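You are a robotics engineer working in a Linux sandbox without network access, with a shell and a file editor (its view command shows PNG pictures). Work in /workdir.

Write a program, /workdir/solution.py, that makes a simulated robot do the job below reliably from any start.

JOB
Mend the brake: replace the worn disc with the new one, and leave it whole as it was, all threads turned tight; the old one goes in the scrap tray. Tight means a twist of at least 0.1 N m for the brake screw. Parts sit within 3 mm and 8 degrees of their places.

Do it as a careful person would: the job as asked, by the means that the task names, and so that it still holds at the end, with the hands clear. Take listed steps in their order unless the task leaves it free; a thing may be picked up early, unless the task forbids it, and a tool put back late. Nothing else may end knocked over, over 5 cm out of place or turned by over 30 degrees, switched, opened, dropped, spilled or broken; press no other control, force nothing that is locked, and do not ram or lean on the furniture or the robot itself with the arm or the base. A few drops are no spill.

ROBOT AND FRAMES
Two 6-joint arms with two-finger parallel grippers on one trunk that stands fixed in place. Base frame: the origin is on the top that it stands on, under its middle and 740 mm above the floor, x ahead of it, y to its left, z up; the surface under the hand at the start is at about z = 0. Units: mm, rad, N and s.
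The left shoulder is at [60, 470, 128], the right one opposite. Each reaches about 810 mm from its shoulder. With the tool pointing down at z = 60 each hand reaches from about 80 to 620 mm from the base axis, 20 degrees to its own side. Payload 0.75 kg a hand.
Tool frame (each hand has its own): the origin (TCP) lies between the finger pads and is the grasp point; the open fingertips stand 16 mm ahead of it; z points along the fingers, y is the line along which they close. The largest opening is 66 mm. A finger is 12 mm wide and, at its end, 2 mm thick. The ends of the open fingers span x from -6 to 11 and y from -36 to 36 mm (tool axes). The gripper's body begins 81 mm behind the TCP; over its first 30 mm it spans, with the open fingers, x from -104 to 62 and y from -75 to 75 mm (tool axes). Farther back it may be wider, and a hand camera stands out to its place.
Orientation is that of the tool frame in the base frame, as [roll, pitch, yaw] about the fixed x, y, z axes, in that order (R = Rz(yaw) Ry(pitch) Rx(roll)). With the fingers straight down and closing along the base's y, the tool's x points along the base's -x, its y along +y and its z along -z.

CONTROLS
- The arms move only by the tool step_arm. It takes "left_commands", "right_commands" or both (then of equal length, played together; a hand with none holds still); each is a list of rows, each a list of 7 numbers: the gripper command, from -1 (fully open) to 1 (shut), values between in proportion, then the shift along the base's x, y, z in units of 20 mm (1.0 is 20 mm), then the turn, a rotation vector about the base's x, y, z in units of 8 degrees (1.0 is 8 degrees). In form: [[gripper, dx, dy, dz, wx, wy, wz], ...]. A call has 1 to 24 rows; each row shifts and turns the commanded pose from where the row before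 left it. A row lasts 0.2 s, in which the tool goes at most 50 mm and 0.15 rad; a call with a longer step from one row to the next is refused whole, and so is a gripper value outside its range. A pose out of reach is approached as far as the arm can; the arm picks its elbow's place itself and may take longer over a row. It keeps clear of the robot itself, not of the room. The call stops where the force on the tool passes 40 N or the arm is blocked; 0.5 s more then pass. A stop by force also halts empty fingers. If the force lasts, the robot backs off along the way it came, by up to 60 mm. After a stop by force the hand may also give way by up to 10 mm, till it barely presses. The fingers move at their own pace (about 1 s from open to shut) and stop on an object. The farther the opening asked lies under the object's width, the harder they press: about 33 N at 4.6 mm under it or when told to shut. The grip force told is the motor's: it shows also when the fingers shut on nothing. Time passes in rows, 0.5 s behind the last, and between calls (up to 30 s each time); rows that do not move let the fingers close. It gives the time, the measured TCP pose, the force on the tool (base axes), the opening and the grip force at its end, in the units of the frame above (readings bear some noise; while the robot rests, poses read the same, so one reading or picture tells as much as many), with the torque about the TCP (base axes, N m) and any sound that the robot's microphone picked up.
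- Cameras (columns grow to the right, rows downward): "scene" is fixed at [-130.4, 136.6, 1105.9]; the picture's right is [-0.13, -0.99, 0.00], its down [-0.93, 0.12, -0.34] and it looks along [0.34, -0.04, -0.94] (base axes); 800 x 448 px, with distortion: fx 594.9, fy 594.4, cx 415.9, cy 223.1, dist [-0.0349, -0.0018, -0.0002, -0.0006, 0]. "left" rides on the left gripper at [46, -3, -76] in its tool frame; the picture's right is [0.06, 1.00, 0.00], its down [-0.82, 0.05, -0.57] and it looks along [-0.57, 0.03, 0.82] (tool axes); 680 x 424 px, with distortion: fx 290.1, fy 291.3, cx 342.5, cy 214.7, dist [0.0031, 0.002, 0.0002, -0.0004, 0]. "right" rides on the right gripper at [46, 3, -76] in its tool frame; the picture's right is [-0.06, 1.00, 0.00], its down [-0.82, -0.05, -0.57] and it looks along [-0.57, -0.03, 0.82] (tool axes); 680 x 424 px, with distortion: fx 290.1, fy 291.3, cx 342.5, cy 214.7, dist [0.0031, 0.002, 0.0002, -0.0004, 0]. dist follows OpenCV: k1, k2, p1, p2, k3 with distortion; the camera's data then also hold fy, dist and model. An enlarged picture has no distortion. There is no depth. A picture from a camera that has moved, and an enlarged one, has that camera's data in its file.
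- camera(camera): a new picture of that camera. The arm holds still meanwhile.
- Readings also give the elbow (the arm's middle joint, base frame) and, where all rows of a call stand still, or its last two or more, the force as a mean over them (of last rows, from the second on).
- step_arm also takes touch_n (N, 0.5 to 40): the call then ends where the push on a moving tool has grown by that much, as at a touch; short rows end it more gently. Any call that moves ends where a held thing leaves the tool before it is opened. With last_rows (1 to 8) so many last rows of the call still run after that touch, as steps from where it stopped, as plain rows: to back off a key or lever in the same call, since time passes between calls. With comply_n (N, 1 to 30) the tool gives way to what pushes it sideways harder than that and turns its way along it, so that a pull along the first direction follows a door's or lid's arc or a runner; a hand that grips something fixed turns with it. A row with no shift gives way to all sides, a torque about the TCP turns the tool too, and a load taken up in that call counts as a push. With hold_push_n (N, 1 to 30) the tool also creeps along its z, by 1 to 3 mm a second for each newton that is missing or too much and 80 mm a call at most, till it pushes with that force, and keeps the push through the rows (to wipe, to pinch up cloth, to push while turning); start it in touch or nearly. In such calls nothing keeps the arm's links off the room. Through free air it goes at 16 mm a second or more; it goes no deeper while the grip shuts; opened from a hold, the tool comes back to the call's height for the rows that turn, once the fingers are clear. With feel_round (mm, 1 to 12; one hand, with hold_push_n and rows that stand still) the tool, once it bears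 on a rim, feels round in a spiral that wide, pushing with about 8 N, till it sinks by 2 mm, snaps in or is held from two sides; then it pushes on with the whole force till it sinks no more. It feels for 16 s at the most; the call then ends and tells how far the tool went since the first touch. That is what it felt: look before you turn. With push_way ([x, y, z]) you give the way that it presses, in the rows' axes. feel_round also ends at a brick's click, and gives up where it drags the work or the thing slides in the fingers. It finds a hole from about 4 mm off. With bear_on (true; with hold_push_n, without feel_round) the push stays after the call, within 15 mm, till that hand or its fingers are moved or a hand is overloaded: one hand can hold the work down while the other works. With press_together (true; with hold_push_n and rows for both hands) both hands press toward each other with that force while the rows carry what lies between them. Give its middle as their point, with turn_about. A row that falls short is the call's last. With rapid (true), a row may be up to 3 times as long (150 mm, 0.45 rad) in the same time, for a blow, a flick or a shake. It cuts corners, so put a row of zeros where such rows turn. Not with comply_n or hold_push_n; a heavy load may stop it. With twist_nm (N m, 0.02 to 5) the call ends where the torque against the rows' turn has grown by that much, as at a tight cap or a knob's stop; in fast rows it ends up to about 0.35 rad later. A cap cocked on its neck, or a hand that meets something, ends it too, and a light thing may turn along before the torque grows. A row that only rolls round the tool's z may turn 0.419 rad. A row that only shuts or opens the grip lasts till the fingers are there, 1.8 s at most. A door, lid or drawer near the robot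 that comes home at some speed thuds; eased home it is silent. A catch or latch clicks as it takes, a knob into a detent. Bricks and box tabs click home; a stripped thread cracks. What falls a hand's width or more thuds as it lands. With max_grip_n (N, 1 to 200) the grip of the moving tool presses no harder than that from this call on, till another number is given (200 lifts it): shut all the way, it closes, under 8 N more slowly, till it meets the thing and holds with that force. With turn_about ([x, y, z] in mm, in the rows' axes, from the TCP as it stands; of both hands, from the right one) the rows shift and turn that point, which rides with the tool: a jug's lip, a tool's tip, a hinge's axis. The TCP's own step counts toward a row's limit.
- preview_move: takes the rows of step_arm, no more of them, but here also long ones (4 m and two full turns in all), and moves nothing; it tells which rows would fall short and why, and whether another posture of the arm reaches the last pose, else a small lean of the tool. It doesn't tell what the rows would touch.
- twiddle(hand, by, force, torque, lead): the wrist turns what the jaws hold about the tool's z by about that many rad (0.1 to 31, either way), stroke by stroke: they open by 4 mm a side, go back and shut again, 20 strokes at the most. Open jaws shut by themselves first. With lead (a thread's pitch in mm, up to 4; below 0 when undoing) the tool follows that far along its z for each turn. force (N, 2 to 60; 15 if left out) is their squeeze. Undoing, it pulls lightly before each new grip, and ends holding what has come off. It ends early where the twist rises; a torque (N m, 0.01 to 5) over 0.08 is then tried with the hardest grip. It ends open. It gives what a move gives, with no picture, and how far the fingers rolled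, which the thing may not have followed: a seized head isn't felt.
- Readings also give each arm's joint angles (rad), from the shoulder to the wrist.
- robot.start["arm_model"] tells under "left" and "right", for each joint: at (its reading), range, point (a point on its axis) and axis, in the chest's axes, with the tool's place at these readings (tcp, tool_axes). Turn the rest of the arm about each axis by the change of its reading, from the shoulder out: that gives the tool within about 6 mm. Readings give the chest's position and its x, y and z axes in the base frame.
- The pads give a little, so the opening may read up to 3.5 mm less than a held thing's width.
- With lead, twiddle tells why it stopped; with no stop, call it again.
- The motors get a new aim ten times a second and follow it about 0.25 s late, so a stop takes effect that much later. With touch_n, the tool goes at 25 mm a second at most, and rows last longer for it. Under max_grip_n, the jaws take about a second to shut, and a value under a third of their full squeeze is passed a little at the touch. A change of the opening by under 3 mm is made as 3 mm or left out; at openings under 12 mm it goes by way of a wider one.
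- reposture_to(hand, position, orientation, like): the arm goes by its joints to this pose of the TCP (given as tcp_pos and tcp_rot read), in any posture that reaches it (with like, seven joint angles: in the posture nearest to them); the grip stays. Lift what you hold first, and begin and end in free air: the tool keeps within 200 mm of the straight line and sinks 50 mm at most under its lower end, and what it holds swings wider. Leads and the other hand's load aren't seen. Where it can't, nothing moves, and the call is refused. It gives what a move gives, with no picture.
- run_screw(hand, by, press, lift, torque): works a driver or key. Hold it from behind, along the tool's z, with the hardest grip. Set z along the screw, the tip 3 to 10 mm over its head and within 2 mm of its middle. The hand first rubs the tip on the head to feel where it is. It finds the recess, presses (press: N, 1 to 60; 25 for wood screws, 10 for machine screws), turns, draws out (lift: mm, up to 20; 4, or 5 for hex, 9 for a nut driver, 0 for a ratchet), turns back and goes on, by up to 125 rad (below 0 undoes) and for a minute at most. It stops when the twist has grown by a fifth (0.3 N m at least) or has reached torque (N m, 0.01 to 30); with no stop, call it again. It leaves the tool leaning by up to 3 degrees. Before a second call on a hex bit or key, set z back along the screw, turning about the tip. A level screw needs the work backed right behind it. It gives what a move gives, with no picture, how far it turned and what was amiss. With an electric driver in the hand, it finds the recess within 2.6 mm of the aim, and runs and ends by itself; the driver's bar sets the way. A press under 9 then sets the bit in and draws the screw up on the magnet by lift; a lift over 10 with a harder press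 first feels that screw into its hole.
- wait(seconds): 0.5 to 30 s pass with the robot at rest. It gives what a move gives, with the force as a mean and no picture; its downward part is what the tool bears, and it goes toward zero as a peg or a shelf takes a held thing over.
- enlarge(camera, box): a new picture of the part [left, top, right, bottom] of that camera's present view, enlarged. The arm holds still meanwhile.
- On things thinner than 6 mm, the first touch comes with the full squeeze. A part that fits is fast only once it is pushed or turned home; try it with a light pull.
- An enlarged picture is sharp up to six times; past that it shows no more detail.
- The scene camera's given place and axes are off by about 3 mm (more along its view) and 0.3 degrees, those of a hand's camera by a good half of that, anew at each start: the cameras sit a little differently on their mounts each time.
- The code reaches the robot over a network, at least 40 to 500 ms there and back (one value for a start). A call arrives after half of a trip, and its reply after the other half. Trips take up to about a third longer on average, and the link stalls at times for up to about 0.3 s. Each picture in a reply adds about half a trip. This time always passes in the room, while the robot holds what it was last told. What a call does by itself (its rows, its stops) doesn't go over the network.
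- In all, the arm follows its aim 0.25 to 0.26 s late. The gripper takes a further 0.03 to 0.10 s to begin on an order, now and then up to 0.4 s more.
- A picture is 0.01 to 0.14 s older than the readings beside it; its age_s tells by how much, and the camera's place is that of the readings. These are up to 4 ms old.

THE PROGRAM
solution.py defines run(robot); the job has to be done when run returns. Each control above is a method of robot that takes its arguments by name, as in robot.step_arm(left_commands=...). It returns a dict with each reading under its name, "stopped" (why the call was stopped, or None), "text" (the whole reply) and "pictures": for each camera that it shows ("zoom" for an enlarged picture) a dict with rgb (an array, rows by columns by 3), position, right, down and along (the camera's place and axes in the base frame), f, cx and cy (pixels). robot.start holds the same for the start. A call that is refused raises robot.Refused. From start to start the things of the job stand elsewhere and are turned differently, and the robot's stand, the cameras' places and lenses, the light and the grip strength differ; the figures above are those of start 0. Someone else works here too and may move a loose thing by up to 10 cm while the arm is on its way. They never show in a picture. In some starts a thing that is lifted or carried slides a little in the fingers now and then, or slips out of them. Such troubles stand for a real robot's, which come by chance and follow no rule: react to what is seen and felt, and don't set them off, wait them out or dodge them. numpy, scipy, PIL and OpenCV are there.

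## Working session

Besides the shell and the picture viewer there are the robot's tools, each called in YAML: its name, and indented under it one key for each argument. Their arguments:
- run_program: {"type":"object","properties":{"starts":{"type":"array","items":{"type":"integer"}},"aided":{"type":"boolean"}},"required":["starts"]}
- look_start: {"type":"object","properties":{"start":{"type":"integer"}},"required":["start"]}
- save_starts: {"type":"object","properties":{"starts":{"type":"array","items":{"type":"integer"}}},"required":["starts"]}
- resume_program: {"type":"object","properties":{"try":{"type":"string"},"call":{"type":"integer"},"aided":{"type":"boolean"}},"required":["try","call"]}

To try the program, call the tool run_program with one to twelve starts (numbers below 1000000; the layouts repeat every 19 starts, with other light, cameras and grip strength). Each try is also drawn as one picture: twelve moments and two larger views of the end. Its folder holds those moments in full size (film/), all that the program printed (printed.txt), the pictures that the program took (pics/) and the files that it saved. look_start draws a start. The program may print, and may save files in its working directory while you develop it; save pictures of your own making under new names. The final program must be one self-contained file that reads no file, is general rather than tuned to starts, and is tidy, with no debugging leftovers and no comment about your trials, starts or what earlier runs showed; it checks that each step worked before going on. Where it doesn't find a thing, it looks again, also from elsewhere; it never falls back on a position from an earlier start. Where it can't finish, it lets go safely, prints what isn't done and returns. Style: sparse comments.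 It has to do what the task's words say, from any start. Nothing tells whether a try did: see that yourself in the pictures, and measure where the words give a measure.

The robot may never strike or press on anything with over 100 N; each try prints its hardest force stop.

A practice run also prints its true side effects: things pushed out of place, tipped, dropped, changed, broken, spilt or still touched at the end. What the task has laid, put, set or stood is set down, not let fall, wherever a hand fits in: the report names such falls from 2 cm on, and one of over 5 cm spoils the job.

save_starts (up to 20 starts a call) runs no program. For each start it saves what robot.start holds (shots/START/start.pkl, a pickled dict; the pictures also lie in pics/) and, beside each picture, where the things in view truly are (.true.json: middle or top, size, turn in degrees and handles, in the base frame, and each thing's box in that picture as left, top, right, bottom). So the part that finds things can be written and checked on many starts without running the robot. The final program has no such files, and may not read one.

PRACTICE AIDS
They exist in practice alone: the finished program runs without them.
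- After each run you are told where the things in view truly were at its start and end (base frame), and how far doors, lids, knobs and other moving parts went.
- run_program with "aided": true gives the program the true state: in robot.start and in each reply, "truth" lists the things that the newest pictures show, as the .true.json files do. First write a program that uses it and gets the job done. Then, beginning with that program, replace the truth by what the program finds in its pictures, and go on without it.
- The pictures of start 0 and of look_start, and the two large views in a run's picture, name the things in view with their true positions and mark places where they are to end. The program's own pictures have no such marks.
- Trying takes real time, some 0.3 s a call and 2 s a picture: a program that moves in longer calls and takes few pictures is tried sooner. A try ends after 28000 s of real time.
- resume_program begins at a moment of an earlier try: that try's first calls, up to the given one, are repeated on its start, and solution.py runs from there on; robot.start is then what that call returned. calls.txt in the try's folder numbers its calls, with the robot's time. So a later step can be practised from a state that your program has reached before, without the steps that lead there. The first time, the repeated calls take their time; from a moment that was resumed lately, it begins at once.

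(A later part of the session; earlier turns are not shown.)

```bash
cd /workdir; cat lg.sh; grep -h "^TWIST" runs/066_*/log.txt | tr '\n' ' '; ls -d runs/066_*; ./lg.sh 066_start67 "saved step3" 140 175
```

```text
#!/bin/sh
# usage: lg.sh run_start from-pattern [lines]
awk -v p="$2" '$0~p{f=1} f' runs/$1/log.txt | grep -v "^  File\|^    [a-z~^].*(\|^ *~*^^\|Traceback\|run_path" | cut -c1-${4:-190} | head -${3:-100}
TWIST 2.5 TWISTED 1.0313664125531514 TWIST 0 TWIST 2.5 TWISTED 1.1718705447255646 TWIST 0 TWIST -2.5 TWISTED 1.338184710389188 TWIST 0 TWIST 0 TWIST 0 TWIST -2.5 TWIST 0 TWIST -2.5 TWISTED 0.976833001451628 TWIST 0 runs/066_start57
runs/066_start58
runs/066_start59
runs/066_start61
runs/066_start62
runs/066_start63
runs/066_start64
runs/066_start67
runs/066_start71
runs/066_start72
runs/066_start73
runs/066_start75
saved step3 at 265 t 459.4
plan cover 0.51 left lean 20 cam [-0.35 -0.87  0.34] [132.21  47.4   88.  ]
plan cover 0.58 left lean 16 cam [-0.56 -0.78  0.28] [178. 344.   8.]
plan cover 0.58 left lean 16 cam [-0.56 -0.78  0.28] [178. 344.   8.]
  fit motor 0.81 507 [133.03  47.9   90.3 ] [0.82 0.51 0.3 ] [-0.07 -0.17 -0.13]
  fit motor 0.84 724 [132.07  47.44  90.19] [-0.15  0.04  0.19] [0.04 0.07 0.05]
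take cover [ 0.    0.42 -0.97] [-0.26 -0.48  0.31] [-0.1 -0.9  2.2] 488.5
   gripped 49.3 [ 0.32  0.61 -0.76] [-0.27 -0.6   0.23] [-0.21  0.55  3.62]
       lower [-0.12  0.44  4.19] [ 1.6 -3.7 -5.9] L 423 step 4.5 borne -1.2
       lower [ 0.17  0.67 -0.63] [ 1.7 -4.8 -5.7] L 423 step 4.5 borne -1.4
   lifted [ 0.17  0.67 -9.63] [ 1.21 -0.01 -0.08] [ 1.7 -4.8 -5.7]
  fit cover 0.95 229 [131.46  47.5  126.43] [ 0.09 -0.08  0.27] [ 0.4   0.71 -0.02]
       lower [  2.03  -3.07 -35.42] [-1.6  2.6 -0.2] L 170 step 3.0 borne -2.2
       lower [  3.77  -5.37 -31.45] [-0.9  1.6 -1.3] L 170 step 3.0 borne -3.3
       lower [  5.15  -7.63 -27.91] [-2.   0.9 -0.8] L 170 step 3.0 borne -2.8
       lower [  6.88  -9.58 -24.57] [-2.4  0.9 -1.1] L 170 step 3.0 borne -3.1
       lower [  8.27 -11.29 -21.54] [-1.9  1.   3.5] L 170 step 3.0 borne 1.5
       lower [  8.18 -11.21 -21.64] [-4.1  0.3 17.6] L 170 step 3.0 borne 15.6
   down [  8.18 -11.21   3.36] [-4.1  0.3 17.6]
  fit cover 1.00 178 [169.67 353.23  -4.48] [-0.44 -1.56 -9.09] [ 1.26 -7.23 -0.71]
plan worn disc 0.18 left lean 12 cam [-0.93 -0.31  0.21] [132.21  47.4   80.  ]
  fit motor 0.76 334 [131.81  46.78  89.24] [-0.4  -0.62 -0.76] [ 0.12  0.18 -0.19]
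disc shows 58.5 128.5
saved step4 at 299 t 522.7
plan worn disc 0.18 left lean 12 cam [-0.93 -0.31  0.21] [ 88.52 233.17   8.  ]
  fit motor 0.85 544 [132.06  47.17  89.98] [-0.15 -0.23 -0.02] [-0.14  0.15  0.1 ]
  fit motor 0.89 576 [132.52  47.72  90.29] [0.31 0.32 0.29] [-0.07 -0.06  0.  ]
take worn disc [0.67 1.24 1.74] [-0.38 -0.81 -0.58] [-2.9  4.8  5.6] 534.6
   gripped 44.8 [0.57 0.9  1.75] [-0.51 -0.79 -0.44] [-1.05  3.39  6.43]
       lower [ 0.07 -0.1   8.8 ] [ 1.4 -5.3 -1.2] L 423 step 4.5 borne -2.1
       lower [ 0.24 -0.22  6.37] [ 1.6 -4.6 -2.4] L 423 step 7.5 borne -0.9
       lower [ 0.34 -0.52  5.97] [ 0.7 -1.1 -2.5] L 423 step 4.5 borne -0.8
       lower [-0.01  0.36  1.68] [ 2.  -4.5 -1.3] L 423 step 7.5 borne -2.0
       lower [-0.01  1.47  0.23] [ 1.3 -4.3 -2. ] L 423 step 4.5 borne -1.3
       lower [-0.13  1.54 -2.01] [ 2.6 -5.2 -2.8] L 423 step 4.5 borne -0.5
   lifted [ -0.13   1.54 -11.01] [ 1.71  0.03 -0.35] [ 2.6 -5.2 -2.8]
  fit worn disc 1.00 213 [130.97  48.08 112.88] [ 0.09 -0.58 -0.22] [ 0.24 -0.12  0.52]
  fit worn disc 1.00 126 [ 88.04 231.96 116.35] [ 0.12 -0.09 -0.38] [-0.33 -0.19 -0.43]
  fit tray 1.00 212 [ 80.05 239.9   28.44] [-8.43  6.5   3.44] [-0.22  0.17 -1.82]
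       lower [  1.65  -2.1  -32.3 ] [-0.2  1.1  0.4] L 222 step 3.0 borne -3.8
       lower [  2.21  -4.78 -28.25] [-1.1  1.6  0. ] L 222 step 3.0 borne -4.2
       lower [  2.76  -6.13 -25.92] [1.5 0.8 1.3] L 222 step 3.0 borne -2.9
       lower [  2.73  -6.53 -24.79] [-0.2  4.2 12.7] L 222 step 3.0 borne 8.5
       lower [  2.75  -6.38 -24.78] [ 0.6  3.3 17.1] L 222 step 3.0 borne 12.9
   down [ 2.75 -6.38  0.22] [ 0.6  3.3 17.1]
  fit worn disc 1.00 175 [ 75.48 242.69   6.44] [-2.16 -3.23 -1.34] [-1.91  0.37 -0.32]
saved step5 at 329 t 567.5
plan new disc 3.33 right lean 32 cam [-0.61  0.59  0.52] [132.21  47.4   80.  ]
plan new disc 3.33 right lean 32 cam [-0.61  0.59  0.52] [132.21  47.4   80.  ]
  fit new disc 0.97 125 [  64.33 -208.27   12.84] [0.74 1.7  2.01] [ 0.52  1.2  -0.27]
  fit new disc 1.00 215 [  64.75 -208.46   12.65] [ 0.42 -0.19 -0.19] [-0.7  -0.35 -0.06]
take new disc [ 0.37 -1.5   0.  ] [ 0.68  0.05 -0.44] [-0.5 -2.5  4.2] 588.4
   gripped 44.8 [ 0.71 -1.6   0.11] [ 0.75 -0.02 -0.5 ] [ 0.13 -1.47  2.79]
   lifted [0. 0. 0.] [0. 0. 0.] [ 0.13 -1.47  2.79]
  fit new disc 1.00 213 [  62.88 -208.91   53.98] [ 0.11  0.53 -0.15] [0.05 0.65 0.06]
  fit new disc 0.97 149 [176.31 100.55 137.2 ] [ 0.06 -0.02  0.03] [ 0.61 -0.3   0.06]
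  fit motor 0.79 82 [133.08  47.12  89.83] [ 0.87 -0.28 -0.17] [ 1.14  0.   -0.04]
  fit new disc 1.00 207 [131.57  47.74 122.13] [ 0.02 -0.04 -0.  ] [-0.68  0.07  0.04]
  fit motor 0.68 215 [131.86  47.54  90.13] [-0.35  0.14  0.13] [-0.14  0.01  0.28]
  fit motor 0.68 215 [131.7   47.48  90.38] [-0.51  0.08  0.38] [-0.42 -0.12  0.21]
  fit new disc 0.98 189 [131.94  47.37 110.08] [-0.04  0.   -0.09] [-0.31  0.23 -0.03]
  fit motor 0.70 252 [131.92  47.43  89.82] [-0.3   0.04 -0.18] [ 0.03 -0.01 -0.06]
  fit motor 0.69 251 [131.93  47.44  89.55] [-0.28  0.04 -0.45] [-0.01 -0.08 -0.08]
hover [ -0.14   0.4  -31.55] [-0.29 -0.55 -0.56] 611.0 [  3.19 -23.74  -0.97   6.89  -3.81  -2.03]
       lower [-0.69  0.37 -1.92] [ 0.9 -1.2  1.5] L 522 step 4.5 borne 0.1
       lower [0.14 1.61 4.84] [-0.4 -1.5  0.6] L 522 step 4.5 borne -0.8
  fit new disc 1.00 177 [132.12  45.88  99.59] [-0.02  0.02 -0.07] [ 0.14 -0.24 -0.01]
  fit motor 0.67 251 [132.29  46.98  89.94] [ 0.07 -0.41 -0.06] [-0.01  0.04  0.17]
  fit motor 0.67 249 [132.3   47.02  89.93] [ 0.09 -0.37 -0.07] [-0.01  0.15  0.2 ]
   sunk [  0.24   1.23 -19.66] [ 0.88 -0.56 -0.32] [-0.4 -1.5  0.6]
  fit new disc 1.00 167 [132.55  47.54  93.13] [0.04 0.01 0.03] [-0.16 -0.58  0.08]
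  fit motor 0.65 261 [132.19  47.97  90.18] [-0.02  0.57  0.18] [ 0.03 -0.01 -0.04]
  fit motor 0.66 264 [132.2   47.94  90.3 ] [-0.01  0.54  0.3 ] [ 0.08 -0.01 -0.05]
  fit new disc 1.00 165 [132.12  48.13  90.53] [ 0.   -0.01 -0.03] [ 0.24 -0.06  0.14]
  fit motor 0.67 266 [132.21  47.52  89.92] [-0.    0.12 -0.08] [0.01 0.01 0.05]
  fit motor 0.67 263 [132.21  47.53  89.88] [ 0.    0.14 -0.12] [0.01 0.02 0.06]
hover [  0.06  -0.59 -10.65] [0.1  0.45 0.03] 619.7 [  3.11 -26.26  -0.83   9.42  -3.81  -3.33]
       lower [ 0.48 -0.03 -1.35] [-0.1 -2.6  2.6] L 524 step 4.5 borne 1.2
       lower [0.2  0.45 2.86] [-1.3 -3.7  0.9] L 524 step 4.5 borne -0.5
  fit new disc 1.00 156 [132.02  47.01  81.5 ] [ 0.02 -0.01 -0.14] [-0.02  0.54 -0.16]
  fit motor 0.65 261 [132.47  47.23  90.15] [ 0.26 -0.16  0.15] [-0.02 -0.03 -0.14]
  fit motor 0.60 242 [132.61  47.66  90.18] [0.4  0.26 0.18] [ 0.03  0.79 -0.07]
   sunk [ 0.54  0.55 -1.31] [ 0.11 -0.    0.09] [-1.3 -3.7  0.9]
       lower [ 0.41 -0.07 -1.83] [ 0.6 -1.4  5.4] L 526 step 4.5 borne 4.0
       lower [ 0.32 -0.09 -1.57] [-1.2 -7.   8.5] L 526 step 8.2 borne 7.1
   seated [ 0.32 -0.09 -0.57] [ 0.13 -0.48  0.56] [-1.2 -7.   8.5]
  fit motor 0.72 500 [130.54  48.92  89.95] [-1.67  1.52 -0.05] [ 0.11 -0.99  0.01]
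  fit new disc 1.00 139 [131.99  47.57  78.42] [-0.22  0.17 -1.58] [-0.43 -0.09 -0.47]
  fit motor 0.72 499 [132.21  47.4   90.  ] [-0. -0.  0.] [-0.  0.  0.]
  fit motor 0.72 499 [132.21  47.4   90.  ] [-0. -0.  0.] [-0.  0.  0.]
  fit new disc 1.00 139 [132.    47.57  78.42] [-0.21  0.17 -1.58] [-0.44 -0.1  -0.44]
  fit motor 0.72 499 [132.21  47.4   90.  ] [-0.  0. -0.] [-0. -0.  0.]
  fit motor 0.72 499 [132.21  47.4   90.  ] [ 0.  0. -0.] [ 0. -0.  0.]
   left [-0.26  0.08 -1.58] [-0.44 -0.1  -0.44] [('joint', [130.0, 51.0, 52.0], 68.0, 0), ('new d', [130.0, 51.0, 80.0], 157.0, 0), ('press', [171.0, 202.0, 4.0], 120.0, 180),
saved step6 at 381 t 633.2
plan cover inf
plan cover inf
TROUBLE putting the cover back the cover can't be put aside 633.2
  fit motor 0.84 384 [131.65  47.85  88.6 ] [29.44  0.45 -1.4 ] [-1.22  0.01 -0.02]
  fit cover 0.77 206 [167.36 355.06  -5.87] [-4.7  13.36 -9.87] [  0.1   -0.4  179.71]
plan cover 0.39 left lean 16 cam [-0.26  0.92  0.28] [132.21  47.4   88.  ]
plan cover 0.39 left lean 16 cam [-0.26  0.92  0.28] [132.21  47.4   88.  ]
  fit cover 0.99 166 [169.6  353.05  -3.66] [ 0.14  3.94 -7.66] [-0.27 -0.01  0.04]
plan cover inf
TROUBLE putting the cover back the cover is out of reach 657.7
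  fit motor 0.84 383 [131.75  47.73  88.97] [29.53  0.33 -1.03] [ -0.     1.9  179.95]
  fit cover 0.78 209 [167.59 354.42  -4.87] [-4.48 12.71 -8.87] [ 0.23 -0.08 -0.34]
plan cover 0.39 left lean 16 cam [-0.26  0.92  0.27] [132.21  47.4   88.  ]
plan cover 0.39 left lean 16 cam [-0.26  0.92  0.27] [132.21  47.4   88.  ]
  fit cover 0.97 164 [169.53 353.14  -3.89] [ 0.06  4.06 -7.89] [-0.19  0.18  0.01]
plan cover inf
TROUBLE putting the cover back the cover is out of reach 680.0
  fit motor 0.83 378 [131.79  47.67  89.13] [29.58  0.27 -0.87] [ -0.01   1.87 179.94]
  fit cover 0.79 211 [167.35 355.09  -5.92] [-4.7  13.35 -9.92] [  0.09  -0.35 179.69]
plan cover 0.39 left lean 16 cam [-0.26  0.92  0.28] [132.21  47.4   88.  ]
plan cover 0.39 left lean 16 cam [-0.26  0.92  0.28] [132.21  47.4   88.  ]
  fit cover 0.97 162 [169.72 352.66  -3.7 ] [ 0.26  3.54 -7.7 ] [-0.2  -0.06  0.07]
plan cover inf
TROUBLE putting the cover back the cover is out of reach 702.9
```

View /workdir/runs/066_start67/film.png

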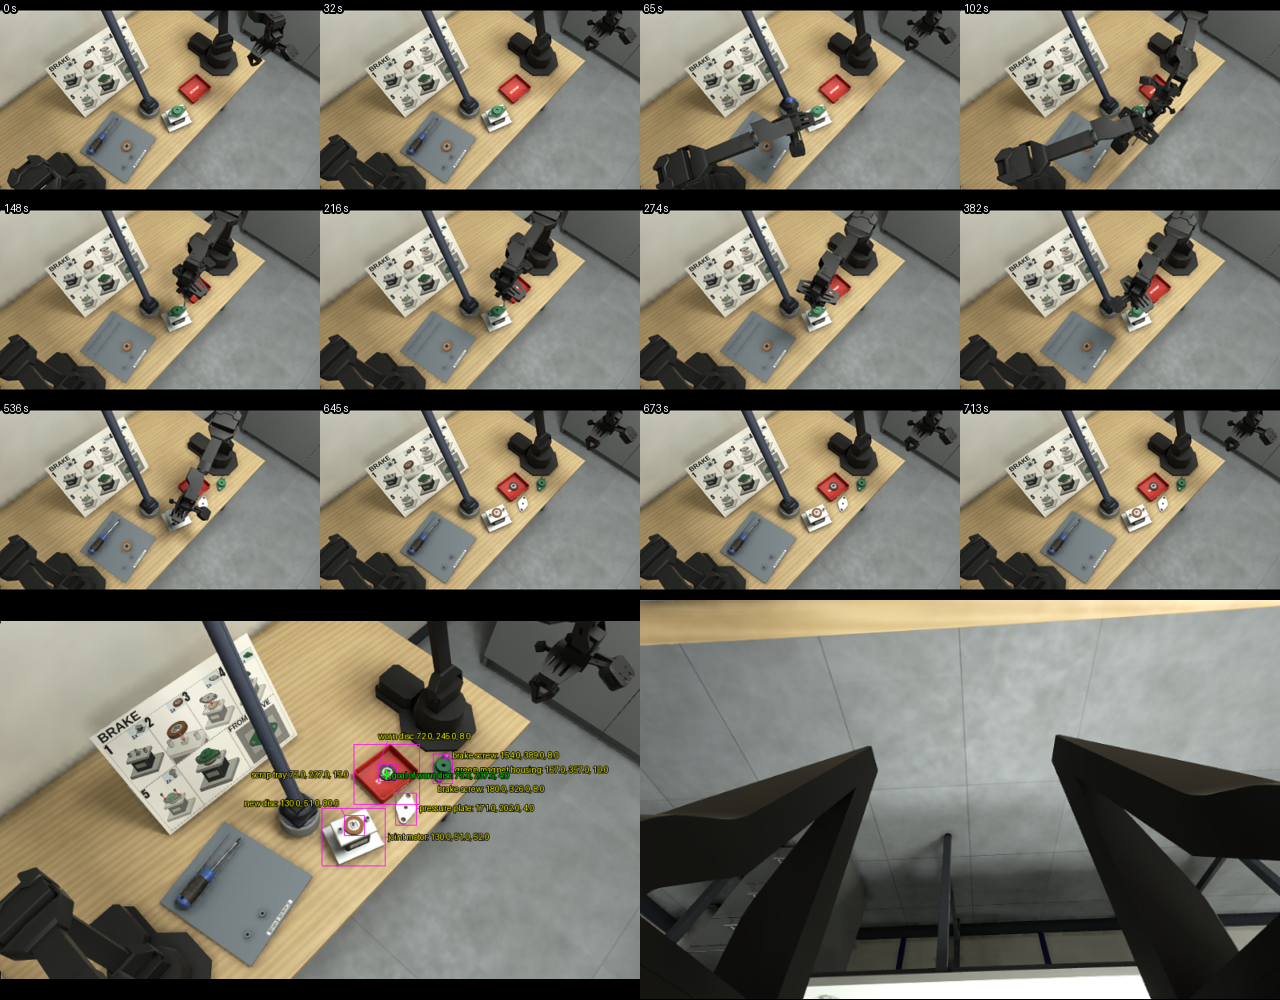

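```bash
cd /workdir; grep "^l " runs/066_start67/moves.txt | awk '$2>486 && $2<516' | sed 's/c-q.*bias.*\] F/F/' | cut -c1-120; echo; grep "^r " runs/066_start62/moves.txt | awk '$2>705 && $2<745' | sed 's/c-q.*bias.*\] F/F/' | cut -c1-120;  ./lg.sh 066_start62 "saved step6" 110 175
```

```text
l 487.0 F [-0.5  1.1  1.3] tip [133.99  48.96  86.7 ] w 61.6
l 488.5 F [-0.1 -0.9  2.2] tip [133.45  48.72  84.46] w 61.6
l 490.6 F [-0.21  0.55  3.62] tip [133.12  48.53  84.25] w 49.3
l 492.2 F [ 1.6 -3.7 -5.9] tip [133.23  48.07  89.04] w 49.3
l 493.7 F [ 1.7 -4.8 -5.7] tip [132.95  47.81  93.84] w 49.3
l 495.9 F [ 0.  -1.4 -7.9] tip [132.23  48.71 122.39] w 49.3
l 501.5 F [ 1.8 -4.1 -0.6] tip [177.49 336.26 140.02] w 49.3
l 503.2 F [-0.4 -0.8  0.4] tip [180.23 341.3   32.47] w 49.3
l 504.2 F [ 0.5 -1.1  0.1] tip [178.39 342.74  18.3 ] w 49.3
l 505.8 F [-1.6  2.6 -0.2] tip [176.24 345.58  14.38] w 49.3
l 507.3 F [-0.9  1.6 -1.3] tip [174.5  347.88  10.38] w 49.3
l 508.9 F [-2.   0.9 -0.8] tip [173.11 350.15   6.81] w 49.3
l 510.4 F [-2.4  0.9 -1.1] tip [171.38 352.1    3.43] w 49.3
l 512.0 F [-1.9  1.   3.5] tip [169.99 353.81   0.38] w 49.3
l 513.5 F [-4.1  0.3 17.6] tip [170.09 353.73   0.46] w 49.3
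l 514.7 F [-8.52 -1.84 21.01] tip [165.33 352.51   1.08] w 59.4

r 708.2 F [ 0.5 -0.7  2.6] tip [ 215.7  -249.45  156.09] w 65.9
r 709.7 F [ 0.3 -0.4  1.7] tip [ 188.99 -231.96  136.85] w 65.9
r 711.2 F [ 0.9 -0.7  2.3] tip [ 188.75 -229.98   56.01] w 65.9
r 713.0 F [-0.2  0.9  3.9] tip [ 202.93 -233.5    18.84] w 61.9
r 714.8 F [-0.4  0.5  2.4] tip [ 202.67 -232.86    7.41] w 61.9
r 715.7 F [-0.2 -0.2  1.5] tip [ 202.87 -232.25    4.08] w 61.9
r 716.6 F [ 0.3  3.5 -3.7] tip [ 203.37 -229.57    7.78] w 61.9
r 717.5 F [-2.1 -3.5  0.4] tip [ 202.4  -233.14    4.15] w 61.9
r 718.5 F [ 0.7  2.2 -3. ] tip [ 203.49 -230.02    7.47] w 61.9
r 720.0 F [-1.8 -2.1  5.4] tip [ 202.36 -231.39    1.44] w 61.6
r 721.6 F [-2.23 -2.26  4.66] tip [ 202.88 -231.17    1.46] w 49.3
r 724.1 F [-1.   0.8 -8.6] tip [ 203.5  -232.17   40.31] w 49.3
r 730.0 F [-2.8 -7.3 -4.6] tip [ 207.94 -102.23  138.72] w 49.0
r 730.8 F [-3.  -6.4 -4.4] tip [ 206.65 -101.34  136.12] w 49.0
r 732.9 F [-1.9 -8.2 -3.3] tip [165.08 -43.09 135.57] w 49.0
r 733.8 F [ 1.4  5.1 -0.5] tip [168.36 -41.71 122.86] w 49.0
r 734.6 F [-0.8 -2.2 -4.1] tip [166.09 -41.88 122.48] w 49.0
r 736.0 F [-0.6 -4.  -2. ] tip [167.31 -39.74 114.61] w 49.0
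r 736.9 F [-1.9 -3.  -3.6] tip [165.99 -42.04 113.47] w 49.0
r 737.8 F [-1.9 -3.5 -5.4] tip [166.09 -41.38 114.37] w 49.0
r 738.6 F [-0.1 -0.5 -3. ] tip [166.27 -40.94 114.46] w 49.0
r 740.9 F [-1.1 -2.7 -1. ] tip [166.63 -39.91 111.7 ] w 49.0
r 742.4 F [-1.2 -2.2 -1.3] tip [166.59 -40.34 109.09] w 49.0
r 743.9 F [-1.2 -1.4 -0.6] tip [166.57 -40.35 106.  ] w 49.0
saved step6 at 430 t 693.8
plan cover 0.64 right lean 12 cam [ 0.93 -0.29  0.21] [165.34 -43.37  88.  ]
plan cover 0.64 right lean 12 cam [ 0.93 -0.29  0.21] [165.34 -43.37  88.  ]
  fit cover 0.78 145 [ 204.73 -233.91    3.3 ] [0.27 0.98 0.75] [ 0.18 -0.04 -0.15]
  fit cover 0.82 189 [ 204.85 -233.3     4.01] [0.13 0.62 0.71] [-0.19  0.35  0.12]
take cover [ 0.14 -1.17  0.47] [ 0.18 -0.41 -0.01] [-1.8 -2.1  5.4] 720.0
   gripped 49.3 [-0.38 -1.4   0.44] [ 0.21 -0.3  -0.12] [-2.23 -2.26  4.66]
   lifted [0. 0. 0.] [0. 0. 0.] [-2.23 -2.26  4.66]
  fit cover 0.81 196 [ 206.25 -232.78   42.87] [0.78 1.5  0.01] [ 0.04 -0.22 -1.03]
  fit cover 0.82 196 [ 205.3  -103.72  132.62] [-0.11  0.15 -6.07] [-0.7  -0.36 -1.74]
  fit motor 0.68 126 [166.02 -45.02  96.17] [ 0.67 -1.65  6.17] [-0.52  1.4   0.31]
  fit cover 0.90 274 [164.93 -44.3  119.02] [ 0.05 -0.04  0.08] [0.41 0.16 0.11]
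  fit motor 0.43 89 [165.16 -42.9   89.99] [-0.18  0.47 -0.01] [-0.02  0.01 -0.16]
  fit motor 0.60 119 [163.95 -41.81  86.12] [-1.39  1.56 -3.88] [ 0.46 -0.81 -0.09]
  fit cover 0.91 274 [165.04 -43.37 111.01] [ 0.   -0.01 -0.  ] [ 0.03 -0.04 -0.02]
  fit motor 0.58 137 [165.47 -43.36  90.01] [0.13 0.01 0.01] [-0.03 -0.02 -0.03]
  fit motor 0.59 138 [165.54 -43.35  90.11] [0.2  0.02 0.11] [-0.08 -0.05 -0.04]
  fit motor 0.61 141 [165.35 -43.43  89.19] [ 0.01 -0.05 -0.81] [-0.1  -0.05 -0.07]
hover [  0.34  -0.07 -23.82] [-0.28  0.22 -0.09] 738.6 [ -5.02 -26.56 -17.75   1.97  11.35  -1.18]
       lower [-0.1  -1.04 -3.75] [-1.1 -2.7 -1. ] L 439 step 4.5 borne 1.0
       lower [-0.05 -0.56 -1.17] [-1.2 -2.2 -1.3] L 439 step 4.5 borne 0.7
       lower [-0.01 -0.49  1.91] [-1.2 -1.4 -0.6] L 439 step 4.5 borne 1.4
  fit cover 0.92 281 [165.34 -42.8  102.57] [ 0.    0.03 -0.03] [ 0.    0.04 -0.01]
  fit motor 0.62 166 [165.32 -43.1   90.04] [-0.02  0.28  0.04] [ 0.02 -0.01 -0.05]
  fit motor 0.61 165 [165.43 -42.97  90.92] [0.09 0.4  0.92] [ 0.15 -0.02  0.02]
   sunk [  0.06  -0.11 -13.65] [ 0.6  -0.01 -0.04] [-1.2 -1.4 -0.6]
  fit cover 0.95 288 [165.26 -43.22 101.69] [-0.02 -0.01  0.04] [-0.04 -0.04  0.  ]
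  fit motor 0.62 169 [165.31 -43.37  90.02] [-0.04  0.    0.02] [ 0.   -0.01 -0.01]
  fit motor 0.62 168 [165.31 -43.36  90.07] [-0.03  0.01  0.07] [ 0.01 -0.01  0.  ]
  fit cover 0.94 287 [165.49 -42.6   98.  ] [-0.    0.02 -0.06] [-0.02  0.02 -0.02]
  fit motor 0.65 177 [165.27 -43.44  90.05] [-0.07 -0.06  0.05] [-0.02  0.04  0.01]
  fit motor 0.63 184 [165.1  -43.41  90.13] [-0.24 -0.04  0.13] [0.45 0.1  0.06]
hover [ -0.22  -0.3  -10.48] [-0.52 -0.34  0.15] 747.0 [ -4.77 -28.19 -19.08   1.87  14.68  -0.91]
       lower [-0.62  0.18 -2.91] [-1.6 -5.9 -1.9] L 440 step 4.5 borne 0.1
       lower [-0.33  0.19  1.27] [-2.1 -7.  -2.5] L 440 step 4.5 borne -0.5
  fit cover 0.94 286 [165.74 -43.5   91.27] [0.03 0.03 0.04] [0.04 0.33 0.01]
  fit motor 0.67 191 [165.54 -43.2   89.92] [ 0.2   0.18 -0.08] [ 0.01 -0.   -0.02]
  fit motor 0.67 191 [165.51 -43.21  89.78] [ 0.17  0.17 -0.22] [ 0.02 -0.   -0.02]
   sunk [-0.2   0.3  -3.49] [ 0.11 -0.43  0.12] [-2.1 -7.  -2.5]
       lower [-0.45  0.17 -1.41] [-3.3 -6.8 -0.1] L 439 step 4.5 borne 1.9
       lower [-0.52  0.11 -1.41] [-1.1 -6.6  2.1] L 439 step 4.5 borne 4.1
       lower [-0.51  0.14 -1.34] [-2.5 -6.4  6.4] L 439 step 7.6 borne 8.4
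   seated [-0.51  0.14 -0.34] [ 0.92 -0.62  0.09] [-2.5 -6.4  6.4]
  fit motor 0.74 345 [165.99 -44.84  88.91] [ 0.64 -1.46 -1.09] [-0.29  0.33  0.2 ]
  fit cover 0.73 185 [165.46 -42.39  87.47] [ 0.12  0.98 -0.53] [ 0.96 -0.61 -0.06]
  fit motor 0.74 342 [165.35 -43.37  90.  ] [ 0.01  0.   -0.  ] [-0.01 -0.   -0.01]
  fit motor 0.74 342 [165.33 -43.34  89.83] [-0.01  0.03 -0.17] [ 0.01 -0.02 -0.01]
  fit cover 0.71 182 [165.5  -42.4   87.57] [ 0.16  0.97 -0.43] [ 1.05 -0.46 -0.1 ]
  fit motor 0.75 345 [165.35 -43.38  90.01] [ 0.   -0.    0.01] [-0.  0. -0.]
  fit motor 0.74 344 [165.34 -43.36  89.92] [-0.01  0.01 -0.08] [-0.   -0.01 -0.01]
   left [-0.97 -0.15 -0.43] [ 1.05 -0.46 -0.1 ] [('joint', [165.0, -39.0, 52.0], -108.0, 0), ('new d', [165.0, -39.0, 80.0], -18.0, 0), ('press', [212.0, -99.0, 13.0], -105.0,
plan housing 0.43 right lean 12 cam [-0.05  0.98  0.21] [165.34 -43.37  96.  ]
  fit motor 0.67 425 [163.77 -42.3   89.14] [-1.57  1.08 -0.86] [-0.27 -0.98 -0.33]
  fit motor 0.70 570 [165.87 -43.43  90.48] [ 0.53 -0.06  0.48] [-0.11  0.04  0.2 ]
  fit motor 0.72 586 [165.87 -43.41  90.78] [ 0.53 -0.04  0.78] [-0.16  0.    0.25]
take housing [1.22 0.88 1.09] [ 1.25 -0.39  0.07] [-1.8 -3.8  0.4] 777.1
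   gripped 37.4 [1.01 0.91 1.1 ] [ 1.3  -0.39  0.07] [-1.49 -3.62  0.53]
  fit housing 0.90 226 [164.39 -43.39  95.98] [-0.95 -0.01 -0.02] [ 0.18 -0.22 -0.25]
  fit motor 0.70 389 [164.59 -43.32  89.86] [-0.75  0.05 -0.14] [0.18 0.08 0.04]
  fit motor 0.70 381 [164.55 -43.37  89.75] [-0.79  0.   -0.25] [0.61 0.59 0.06]
straighten -2.1897914025536087 [ 0.13  0.02 -0.23] [ 0.63 -0.67 -2.19] [-1.49 -3.62  0.53]
  fit housing 0.91 227 [165.6  -43.32  96.33] [-0.01 -0.1  -0.02] [-0.12 -0.08  0.51]
  fit motor 0.59 326 [165.34 -43.47  90.08] [-0.   -0.1   0.08] [-0.09  0.04  0.1 ]
  fit motor 0.59 336 [165.54 -43.35  90.19] [0.19 0.03 0.19] [-0.55 -0.49  0.13]
  fit motor 0.60 341 [165.55 -43.34  90.23] [0.2  0.04 0.23] [-0.53 -0.5   0.14]
TROUBLE putting the cover back the motor is not where it was 781.0
  fit motor 0.78 354 [158.45 -33.97  98.39] [-2.27  3.59  8.39] [  0.19   0.21 159.  ]
plan housing 0.43 right lean 12 cam [-0.05  0.98  0.21] [165.34 -43.37  96.  ]
  fit motor 0.65 415 [165.08 -44.2   89.12] [-0.27 -0.83 -0.88] [-0.61 -0.65 -0.19]
  fit motor 0.64 524 [165.48 -43.08  90.15] [0.14 0.3  0.15] [ 0.1   0.06 -0.02]
  fit motor 0.67 552 [165.35 -43.01  90.83] [0.01 0.36 0.83] [-0.16  0.    0.23]
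take housing [-0.08  1.27  0.6 ] [ 1.05 -0.51  0.06] [-1.5 -3.5  1.3] 804.9
   gripped 37.4 [-0.19  1.27  0.59] [ 1.04 -0.51  0.12] [-1.3  -3.48  0.28]
  fit housing 0.92 232 [165.6  -43.32  96.04] [0.26 0.06 0.04] [ 0.19 -0.09  0.03]
  fit motor 0.69 417 [165.52 -43.27  90.18] [0.17 0.1  0.18] [-0.04  0.05 -0.02]
  fit motor 0.65 376 [165.67 -43.31  89.93] [ 0.33  0.06 -0.07] [ 0.3   0.11 -0.19]
straighten -2.7158351366062927 [ 0.04  0.01 -0.12] [ 0.15 -0.16 -2.72] [-1.3  -3.48  0.28]
  fit housing 0.89 225 [164.99 -42.89  96.13] [-0.04 -0.07  0.01] [-0.04  0.07  0.26]
  fit motor 0.62 351 [164.92 -42.99  89.95] [-0.43  0.38 -0.05] [ 0.01 -0.01  0.04]
  fit motor 0.61 352 [164.94 -42.99  89.95] [-0.41  0.39 -0.05] [-0.02 -0.02  0.07]
straighten -0.45929281156902024 [-0.06 -0.08 -0.18] [ 0.2   0.02 -0.46] [-0.4  0.6 -4. ]
  fit housing 0.91 229 [165.41 -43.28  96.16] [ 0.01  0.   -0.01] [-0.12 -0.09  0.  ]
  fit motor 0.60 344 [165.38 -43.3   90.  ] [ 0.04  0.07 -0.  ] [-0.    0.04  0.01]
  fit motor 0.60 341 [165.38 -43.31  89.92] [ 0.04  0.06 -0.08] [-0.04  0.07  0.02]
straighten -0.44582823745370975 [-0.02 -0.02 -0.25] [ 0.33 -0.1  -0.45] [-0.4  0.6 -4. ]
  fit motor 0.69 408 [164.6  -43.82  90.13] [-0.74 -0.45  0.13] [-0.03 -0.1  -0.19]
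  fit housing 0.88 177 [165.44 -43.64  95.85] [ 0.1  -0.27 -0.15] [ 0.13 -0.28 -1.91]
  fit motor 0.65 400 [165.34 -43.38  90.01] [ 0.   -0.01  0.01] [-0.    0.01  0.  ]
  fit motor 0.65 398 [165.34 -43.38  90.01] [ 0.   -0.    0.01] [-0.01  0.01  0.01]
  fit housing 0.88 177 [165.44 -43.64  95.84] [ 0.1  -0.27 -0.16] [ 0.11 -0.28 -1.91]
  fit motor 0.65 400 [165.34 -43.38  90.  ] [-0. -0.  0.] [-0.  0. -0.]
  fit motor 0.65 399 [165.34 -43.38  90.01] [ 0.   -0.    0.01] [-0.  0. -0.]
   left [ 0.22  0.17 -0.16] [ 0.11 -0.28 -1.91] [('joint', [165.0, -39.0, 52.0], -108.0, 0), ('new d', [165.0, -39.0, 80.0], -18.0, 0), ('press', [212.0, -99.0, 13.0], -104.0,
TWISTED 1.338184710389188
saved step7 at 521 t 815.3
  driver 0.96 107 1 [-118.52    1.57   75.23   -4.03    1.75   73.52] roll 8 w 65.9 829.3
pick left [0. 0.] 35.0 10.0 10.0
  driver 0.95 106 1 [-118.62    1.58   75.17   -4.13    1.77   73.58] roll 8 w 65.9 829.3
  driver 0.98 129 1 [-116.75    0.     39.5    -2.26    0.4    40.79] roll 3 w 34.9 831.5
  gripping [-0.56  0.01  0.32] [-0.73  0.14  0.19] [-1.6  1.3  1.9]
  driver 0.98 136 1 [-115.83    0.34    6.69   -1.36   -0.14    9.45] roll -0 w 25.9 838.8
  driver 0.92 129 1 [-115.79    0.26    6.87   -1.32   -0.15    9.39] roll 1 w 25.9 848.9
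  driver 0.83 53 7 [-22.5   -7.86 259.44 -19.35  -4.17 145.04] roll -3 w 50.4 858.1
  driver 0.87 73 7 [  7.07  -2.52 216.2    5.14  -1.63 101.72] roll -1 w 50.4 861.1
  driver 0.71 153 49 [  4.37   3.23 162.73   3.3    1.01  48.26] roll 3 w 42.5 863.9
  driver 0.79 209 49 [  3.23  -1.45 136.     2.3   -0.68  21.51] roll 2 w 42.5 871.4
  taking [-0.83 -0.11 -1.04] [ 0.02 -0.09 -0.19] roll -14
  driver 0.99 68 5 [  4.12  -0.68 131.55   3.93  -0.5   17.05] roll -1 w 22.3 879.0
    held [  4.12  -0.67 131.55   3.93  -0.5   17.05] roll -14
  driver 0.91 181 3 [  6.37  -0.44 133.17   3.72  -0.31  18.7 ] roll -1 w 22.3 893.7
```

```bash
cd /workdir; ./lg.sh 066_start64 "saved step4" 70 175; grep "^r " runs/066_start64/moves.txt | awk '$2>550 && $2<612' | sed 's/c-q.*bias.*\] F/F/' | cut -c1-120
```

```text
saved step4 at 315 t 530.2
plan worn disc 0.73 right lean 24 cam [-0.91  0.    0.41] [  56.87 -283.15    8.  ]
  fit motor 0.81 517 [138.22  17.91  89.44] [ 0.45  0.88 -0.56] [-0.08  0.14 -0.25]
  fit motor 0.82 502 [137.62  17.16  90.48] [-0.15  0.13  0.48] [0.1  0.07 0.04]
take worn disc [ 0.07 -0.62  1.18] [ 0.02  0.38 -0.11] [-0.7 -1.1  1.3] 554.5
   gripped 44.5 [-0.01 -0.38  1.26] [ 0.12  0.32 -0.21] [-0.68 -2.59  1.85]
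       lower [-0.2   0.04  5.32] [ 2.7  7.8 -0.7] L 477 step 4.5 borne -2.3
       lower [0.41 0.46 3.92] [ 0.3  2.6 -4.2] L 477 step 4.5 borne 1.2
       lower [ 0.19 -0.55  0.04] [ 1.7  6.8 -2. ] L 477 step 4.5 borne -1.0
       lower [-0.13 -0.69 -2.62] [ 1.3  4.7 -2.7] L 477 step 4.5 borne -0.3
   lifted [ -0.13  -0.69 -11.62] [-1.31  0.24  0.1 ] [ 1.3  4.7 -2.7]
TROUBLE putting the worn disc in the scrap tray the worn disc slipped out of the hand 564.8
  fit motor 0.73 335 [140.38  13.53  87.1 ] [32.6 -3.5 -2.9] [-0.4   0.02  0.01]
  fit tray 0.65 333 [  57.98 -285.48   24.13] [10.46 -4.95 -0.87] [  0.15   0.43 168.79]
plan worn disc 0.57 right lean 20 cam [-0.93  0.16  0.34] [  56.94 -283.18    8.  ]
  fit motor 0.74 465 [137.85  17.12  89.74] [ 0.08  0.09 -0.26] [ 0.03  0.16 -0.09]
  fit motor 0.69 428 [137.67  17.09  90.34] [-0.11  0.06  0.34] [ 0.06 -0.06  0.02]
  fit motor 0.70 438 [137.67  17.07  90.58] [-0.1   0.04  0.58] [ 0.06 -0.2   0.02]
take worn disc [-0.07 -0.19  1.49] [ 0.76 -0.27 -0.21] [-0.7 -3.3  3.3] 595.6
   gripped 44.9 [-0.19 -0.64  1.6 ] [ 0.66 -0.25 -0.05] [-1.05 -2.78  3.04]
       lower [0.45 0.44 7.94] [ 0.9  4.2 -3.6] L 479 step 4.5 borne 0.6
       lower [ 0.03 -0.11  6.65] [ 0.9  4.7 -2.9] L 479 step 4.5 borne -0.1
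       lower [0.26 0.73 6.15] [-0.6  1.7 -3.2] L 479 step 4.5 borne 0.2
       lower [-0.64 -0.8   0.58] [ 1.3  4.9 -2.3] L 479 step 7.9 borne -0.7
       lower [-0.52 -0.84 -0.56] [ 1.2  5.9 -2.3] L 479 step 4.5 borne -0.7
   lifted [-0.52 -0.84 -9.56] [-1.    0.18 -0.02] [ 1.2  5.9 -2.3]
  fit worn disc 0.65 142 [136.75  15.92 115.29] [-1.43  1.04  0.28] [-2.5   4.93  1.64]
  fit worn disc 1.00 234 [135.98  16.17 121.85] [-2.2   1.29  6.84] [ -7.46 -10.9   14.37]
TROUBLE putting the worn disc in the scrap tray the worn disc slipped out of the hand 610.4
  fit motor 0.81 353 [141.05  12.76  87.83] [33.28 -4.28 -2.17] [0.44 0.01 0.06]
  fit worn disc 0.24 42 [14.56 81.21  4.77] [ 8.44 16.91 -5.23] [ 8.51  0.09 19.74]
  fit worn disc 0.44 82 [183.55 196.55   9.04] [ 0.28 -3.94 -0.96] [-7.4  -0.46 -3.33]
  fit worn disc 0.40 104 [-148.11  205.27   30.59] [-12.5   -3.28  20.59] [-9.09 -1.17 76.96]
  fit tray 0.64 327 [  56.79 -282.     25.43] [ 9.26 -1.46  0.43] [  0.26   0.42 168.81]
  fit worn disc 0.28 58 [180.65  38.35   7.84] [12.48 19.25 -2.16] [-4.6  -5.39 10.22]
  fit worn disc 0.26 62 [338.38 -58.02   7.45] [ 9.41 -0.7  -2.55] [-1.48  7.11 68.61]
  fit worn disc 0.42 34 [-67.96   4.38  16.28] [-13.62 -18.43   6.28] [-3.36  2.01 18.28]
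  fit worn disc 0.21 50 [170.69 307.64  16.54] [-6.62 -1.6   6.54] [-0.99 -1.46  9.22]
  fit worn disc 0.86 196 [142.95   2.74  19.03] [-4.06 -9.67  9.03] [-3.74  0.34 47.27]
plan worn disc inf
TROUBLE putting the worn disc in the scrap tray the worn disc is out of reach 658.7
  fit motor 0.82 356 [140.98  12.85  87.89] [33.21 -4.18 -2.11] [0.43 0.02 0.04]
  fit worn disc 0.26 43 [22.44 68.01 -4.12] [ 16.94   2.69 -14.12] [ 7.1   1.85 18.78]
  fit worn disc 0.49 91 [182.87 197.44   9.52] [-0.11 -0.83 -0.48] [-7.81  3.78  0.9 ]
  fit worn disc 0.37 95 [-148.41  205.89   31.08] [-12.8   -2.67  21.08] [-8.97 -0.96 76.47]
  fit tray 0.65 330 [  58.36 -286.52   23.74] [10.86 -5.99 -1.26] [  0.12   0.42 168.8 ]
  fit worn disc 0.31 62 [181.68  38.16   7.64] [12.12 20.09 -2.36] [-9.47 -2.08 19.22]
  fit worn disc 0.28 71 [339.75 -67.    -2.17] [  9.24  -8.56 -12.17] [-2.89  7.14 69.16]
  fit worn disc 0.42 37 [-81.47  -4.47   4.66] [-30.27 -26.26  -5.34] [-4.32  1.54 16.77]
  fit worn disc 0.18 50 [221.41 281.18  24.62] [-5.71  5.33 14.62] [ 2.02  1.11 89.02]
  fit worn disc 0.22 52 [180.49 307.66   6.58] [ 2.64 -0.68 -3.42] [ 4.31  2.44 -1.16]
  fit worn disc 0.88 202 [155.24  19.79  13.1 ] [6.15 4.43 3.1 ] [-1.66  2.26 47.81]
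plan worn disc inf
TROUBLE putting the worn disc in the scrap tray the worn disc is out of reach 711.8
r 550.3 F [-0.7  0.8  1.4] tip [138.82  19.64  86.67] w 58.0
r 551.2 F [-0.1  2.4  1.2] tip [140.29  19.12  84.92] w 58.0
r 552.2 F [1.3 4.9 1.9] tip [140.18  18.2   82.81] w 58.0
r 553.2 F [0.5 1.6 0.9] tip [139.66  17.46  81.05] w 58.0
r 554.5 F [-0.7 -1.1  1.3] tip [139.27  17.65  77.06] w 58.0
r 556.1 F [-0.68 -2.59  1.85] tip [139.35  17.42  76.99] w 44.5
r 557.7 F [ 2.7  7.8 -0.7] tip [139.56  17.39  80.67] w 44.5
r 559.2 F [ 0.3  2.6 -4.2] tip [138.95  16.97  82.07] w 44.5
r 560.7 F [ 1.7  6.8 -2. ] tip [139.17  18.    85.95] w 44.5
r 562.2 F [ 1.3  4.7 -2.7] tip [139.49  18.14  88.61] w 44.5
r 564.8 F [-0.5 -0.5 -0.8] tip [138.67  16.3  113.64] w 0.0
r 565.9 F [-0.08 -0.66 -0.5 ] tip [138.77  16.31 113.64] w 10.1
r 567.4 F [ -3.7 -10.5  -3.2] tip [162.97  16.69 167.93] w 10.1
r 572.9 F [5.3 0.9 2.9] tip [ 290.77 -432.71  323.13] w 10.1
r 574.2 F [3.4 0.  3.8] tip [ 280.18 -449.34  324.21] w 10.1
r 575.2 F [ 2.1 -0.5 -0.1] tip [ 279.23 -449.37  324.6 ] w 10.1
r 576.0 F [ 4.8 -1.1  4. ] tip [ 278.37 -451.33  313.  ] w 10.1
r 587.4 F [-3.6 -8.5 -2.2] tip [219.66 -33.69 167.18] w 65.9
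r 588.9 F [-2.6 -8.3 -2.3] tip [160.47   9.63 135.41] w 65.9
r 589.8 F [-2.7 -8.3 -2.2] tip [160.54  10.79 131.01] w 65.9
r 592.1 F [0.5 0.3 3. ] tip [139.47  16.62  97.45] w 58.0
r 594.0 F [0.2 1.6 2.8] tip [139.79  17.29  83.75] w 58.0
r 595.6 F [-0.7 -3.3  3.3] tip [139.65  16.89  76.62] w 58.0
r 597.3 F [-1.05 -2.78  3.04] tip [139.77  17.33  76.51] w 44.9
r 598.8 F [ 0.9  4.2 -3.6] tip [139.32  16.89  77.56] w 44.9
r 600.3 F [ 0.9  4.7 -2.9] tip [139.74  17.45  78.85] w 44.9
r 601.8 F [-0.6  1.7 -3.2] tip [139.51  16.6   79.36] w 44.9
r 603.5 F [ 1.3  4.9 -2.3] tip [140.41  18.16  84.93] w 44.9
r 605.0 F [ 1.2  5.9 -2.3] tip [140.3   18.21  86.07] w 44.9
r 607.2 F [ 0.4  1.2 -3.7] tip [140.16  15.13 111.51] w 44.9
r 610.4 F [1.  0.3 0.3] tip [136.34 -91.61 169.42] w 0.0
r 611.5 F [-0.07 -1.17 -0.46] tip [136.02 -92.43 169.42] w 10.1
```

```bash
cd /workdir; ./lg.sh 066_start72 "TWIST" 70 175; grep "^r " runs/066_start72/moves.txt | awk '$2>75 && $2<112' | sed 's/c-q.*bias.*\] F/F/' | cut -c1-120
```

```text
TWIST 0
  fit motor 0.89 433 [171.54  19.03  90.87] [-4.13 -6.56  0.87] [-0.03 -0.1  54.38]
  fit motor 0.73 426 [176.37  20.41  87.05] [ 6.09  3.6  -2.95] [-1.62  0.03 -2.02]
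  fit motor 0.87 444 [163.84  24.22  94.34] [-6.43  7.41  4.34] [ 1.31 -3.18 -1.45]
  fit motor 0.90 438 [171.59  19.1   90.91] [-4.08 -6.49  0.91] [-0.02 -0.1  54.39]
  fit driver 0.43 73 [  12.75 -295.44   24.42] [-4.76 14.44  0.42] [-179.22   -0.62   -1.27]
  fit driver 0.25 42 [  -3.16 -382.24   21.25] [-13.72  -1.34  -2.75] [-1.3  -1.89  0.03]
  fit new disc 0.99 132 [ 287.7  -155.65    4.  ] [ -7.27 -22.02  -6.  ] [-0.06 -0.6  -2.65]
  fit tray 0.84 555 [136.22 286.8   28.13] [2.09 1.63 3.13] [ 0.24 -0.16 23.16]
  fit driver 0.93 129 [  14.51 -288.89   26.11] [-4.95  0.27  2.11] [0.51 2.77 1.01]
saved step1 at 33 t 71.5
  driver 0.88 97 1 [-112.09    1.71   75.38    2.36    2.18   71.93] roll 3 w 66.0 80.4
pick right [  0. -27.] 32.730047501302266 6.640626871755358 8.227810748491695
  driver 0.88 97 1 [-112.21    1.69   75.17    2.24    2.16   71.88] roll 4 w 66.0 80.4
  driver 0.92 122 1 [-116.16    0.44   40.13   -1.67    0.42   41.62] roll 0 w 33.0 84.4
       unsettled [0.08 0.98 1.36] [ 1.38 -0.15 -0.45]
  gripping [0.08 0.98 1.36] [ 1.38 -0.15 -0.45] [-0.1 -2.   0.6]
  deeper [-0.91 -1.38 -1.85] [-0.5   0.24 -0.05] [ 1.4  5.  -1.8] 27.0 q1 1.307
  driver 0.95 130 1 [-114.13    0.49   13.46    0.36   -0.16   12.44] roll 5 w 25.4 96.5
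TROUBLE undoing the screws the driver slipped out of the hand 99.3
  fit motor 0.90 437 [171.48  18.89  90.75] [-4.18 -6.55  0.75] [-0.05 -0.09 54.87]
  fit driver 0.32 55 [-100.78 -154.62   37.69] [ 9.94 17.9  13.69] [7.21 1.48 2.78]
  fit driver 0.62 55 [-122.96 -277.14   25.35] [-10.37   4.24   1.35] [-13.84   5.65  -0.29]
TROUBLE undoing the screws the driver is out of reach 174.1
  fit motor 0.91 440 [171.51  18.91  90.77] [-4.13 -6.51  0.77] [-0.05 -0.09 54.93]
  fit driver 0.32 55 [-107.35 -164.65   33.72] [3.44 7.98 9.72] [10.01 -0.15  0.88]
  fit driver 0.50 63 [-115.74 -278.53   23.57] [-7.85 -3.31 -0.43] [-12.52   3.15  -0.71]
TROUBLE undoing the screws the driver is out of reach 220.2
  fit motor 0.91 441 [171.48  18.88  90.75] [-4.18 -6.52  0.75] [-0.04 -0.09 54.93]
  fit driver 0.33 56 [-101.47 -155.83   36.95] [ 9.19 16.61 12.95] [6.79 0.95 1.35]
  fit driver 0.93 136 [-133.7  -269.33   18.51] [-16.37   2.22  -5.49] [-1.72  2.93  4.71]
TROUBLE undoing the screws the driver is out of reach 270.8
r 78.7 F [1.3 3.5 1.4] tip [  46.3  -253.54  148.84] w 66.0
r 80.4 F [ 1.  -0.3  2.7] tip [  44.8  -254.64   75.14] w 66.0
r 83.3 F [0.9 0.1 2.2] tip [  30.91 -255.79   49.32] w 33.0
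r 84.4 F [ 0.6 -2.3  0.7] tip [  29.21 -257.59   47.24] w 33.0
r 86.5 F [ 1.3 -0.3  2.9] tip [  18.11 -256.32   25.09] w 33.0
r 87.6 F [-0.3 -1.8  1.5] tip [  16.88 -258.37   22.85] w 33.0
r 88.7 F [-0.1 -4.5  5.5] tip [  14.75 -258.83   18.  ] w 32.8
r 89.8 F [-0.4  2.7 -2.9] tip [  14.52 -256.56   21.89] w 33.0
r 90.9 F [-0.1 -2.   0.6] tip [  14.46 -259.     18.26] w 33.0
r 92.0 F [-0.34 -1.51  1.73] tip [  14.24 -258.99   18.16] w 27.2
r 93.3 F [ 1.4  5.  -1.8] tip [  14.72 -256.68   20.06] w 27.0
r 94.5 F [ 1.33  4.46 -0.56] tip [  14.72 -256.65   20.25] w 25.4
r 96.5 F [ 0.5  0.  -5.4] tip [  14.23 -258.3    61.84] w 25.4
r 99.3 F [-0.6  1.  -0.1] tip [  19.3  -248.44  158.05] w 0.0
r 100.6 F [0.39 1.88 1.56] tip [  19.61 -247.89  157.93] w 10.0
r 102.9 F [-2.2 -1.8 -4.2] tip [  71.33 -249.2   262.43] w 10.0
r 107.8 F [ 0.4  0.9 -3.7] tip [ 277.28 -448.53  309.36] w 10.0
r 108.9 F [ 2.5 -0.8  2.6] tip [ 276.12 -448.85  310.37] w 10.0
r 110.0 F [-3.5  0.  -3.9] tip [ 277.17 -450.19  308.52] w 10.0
```

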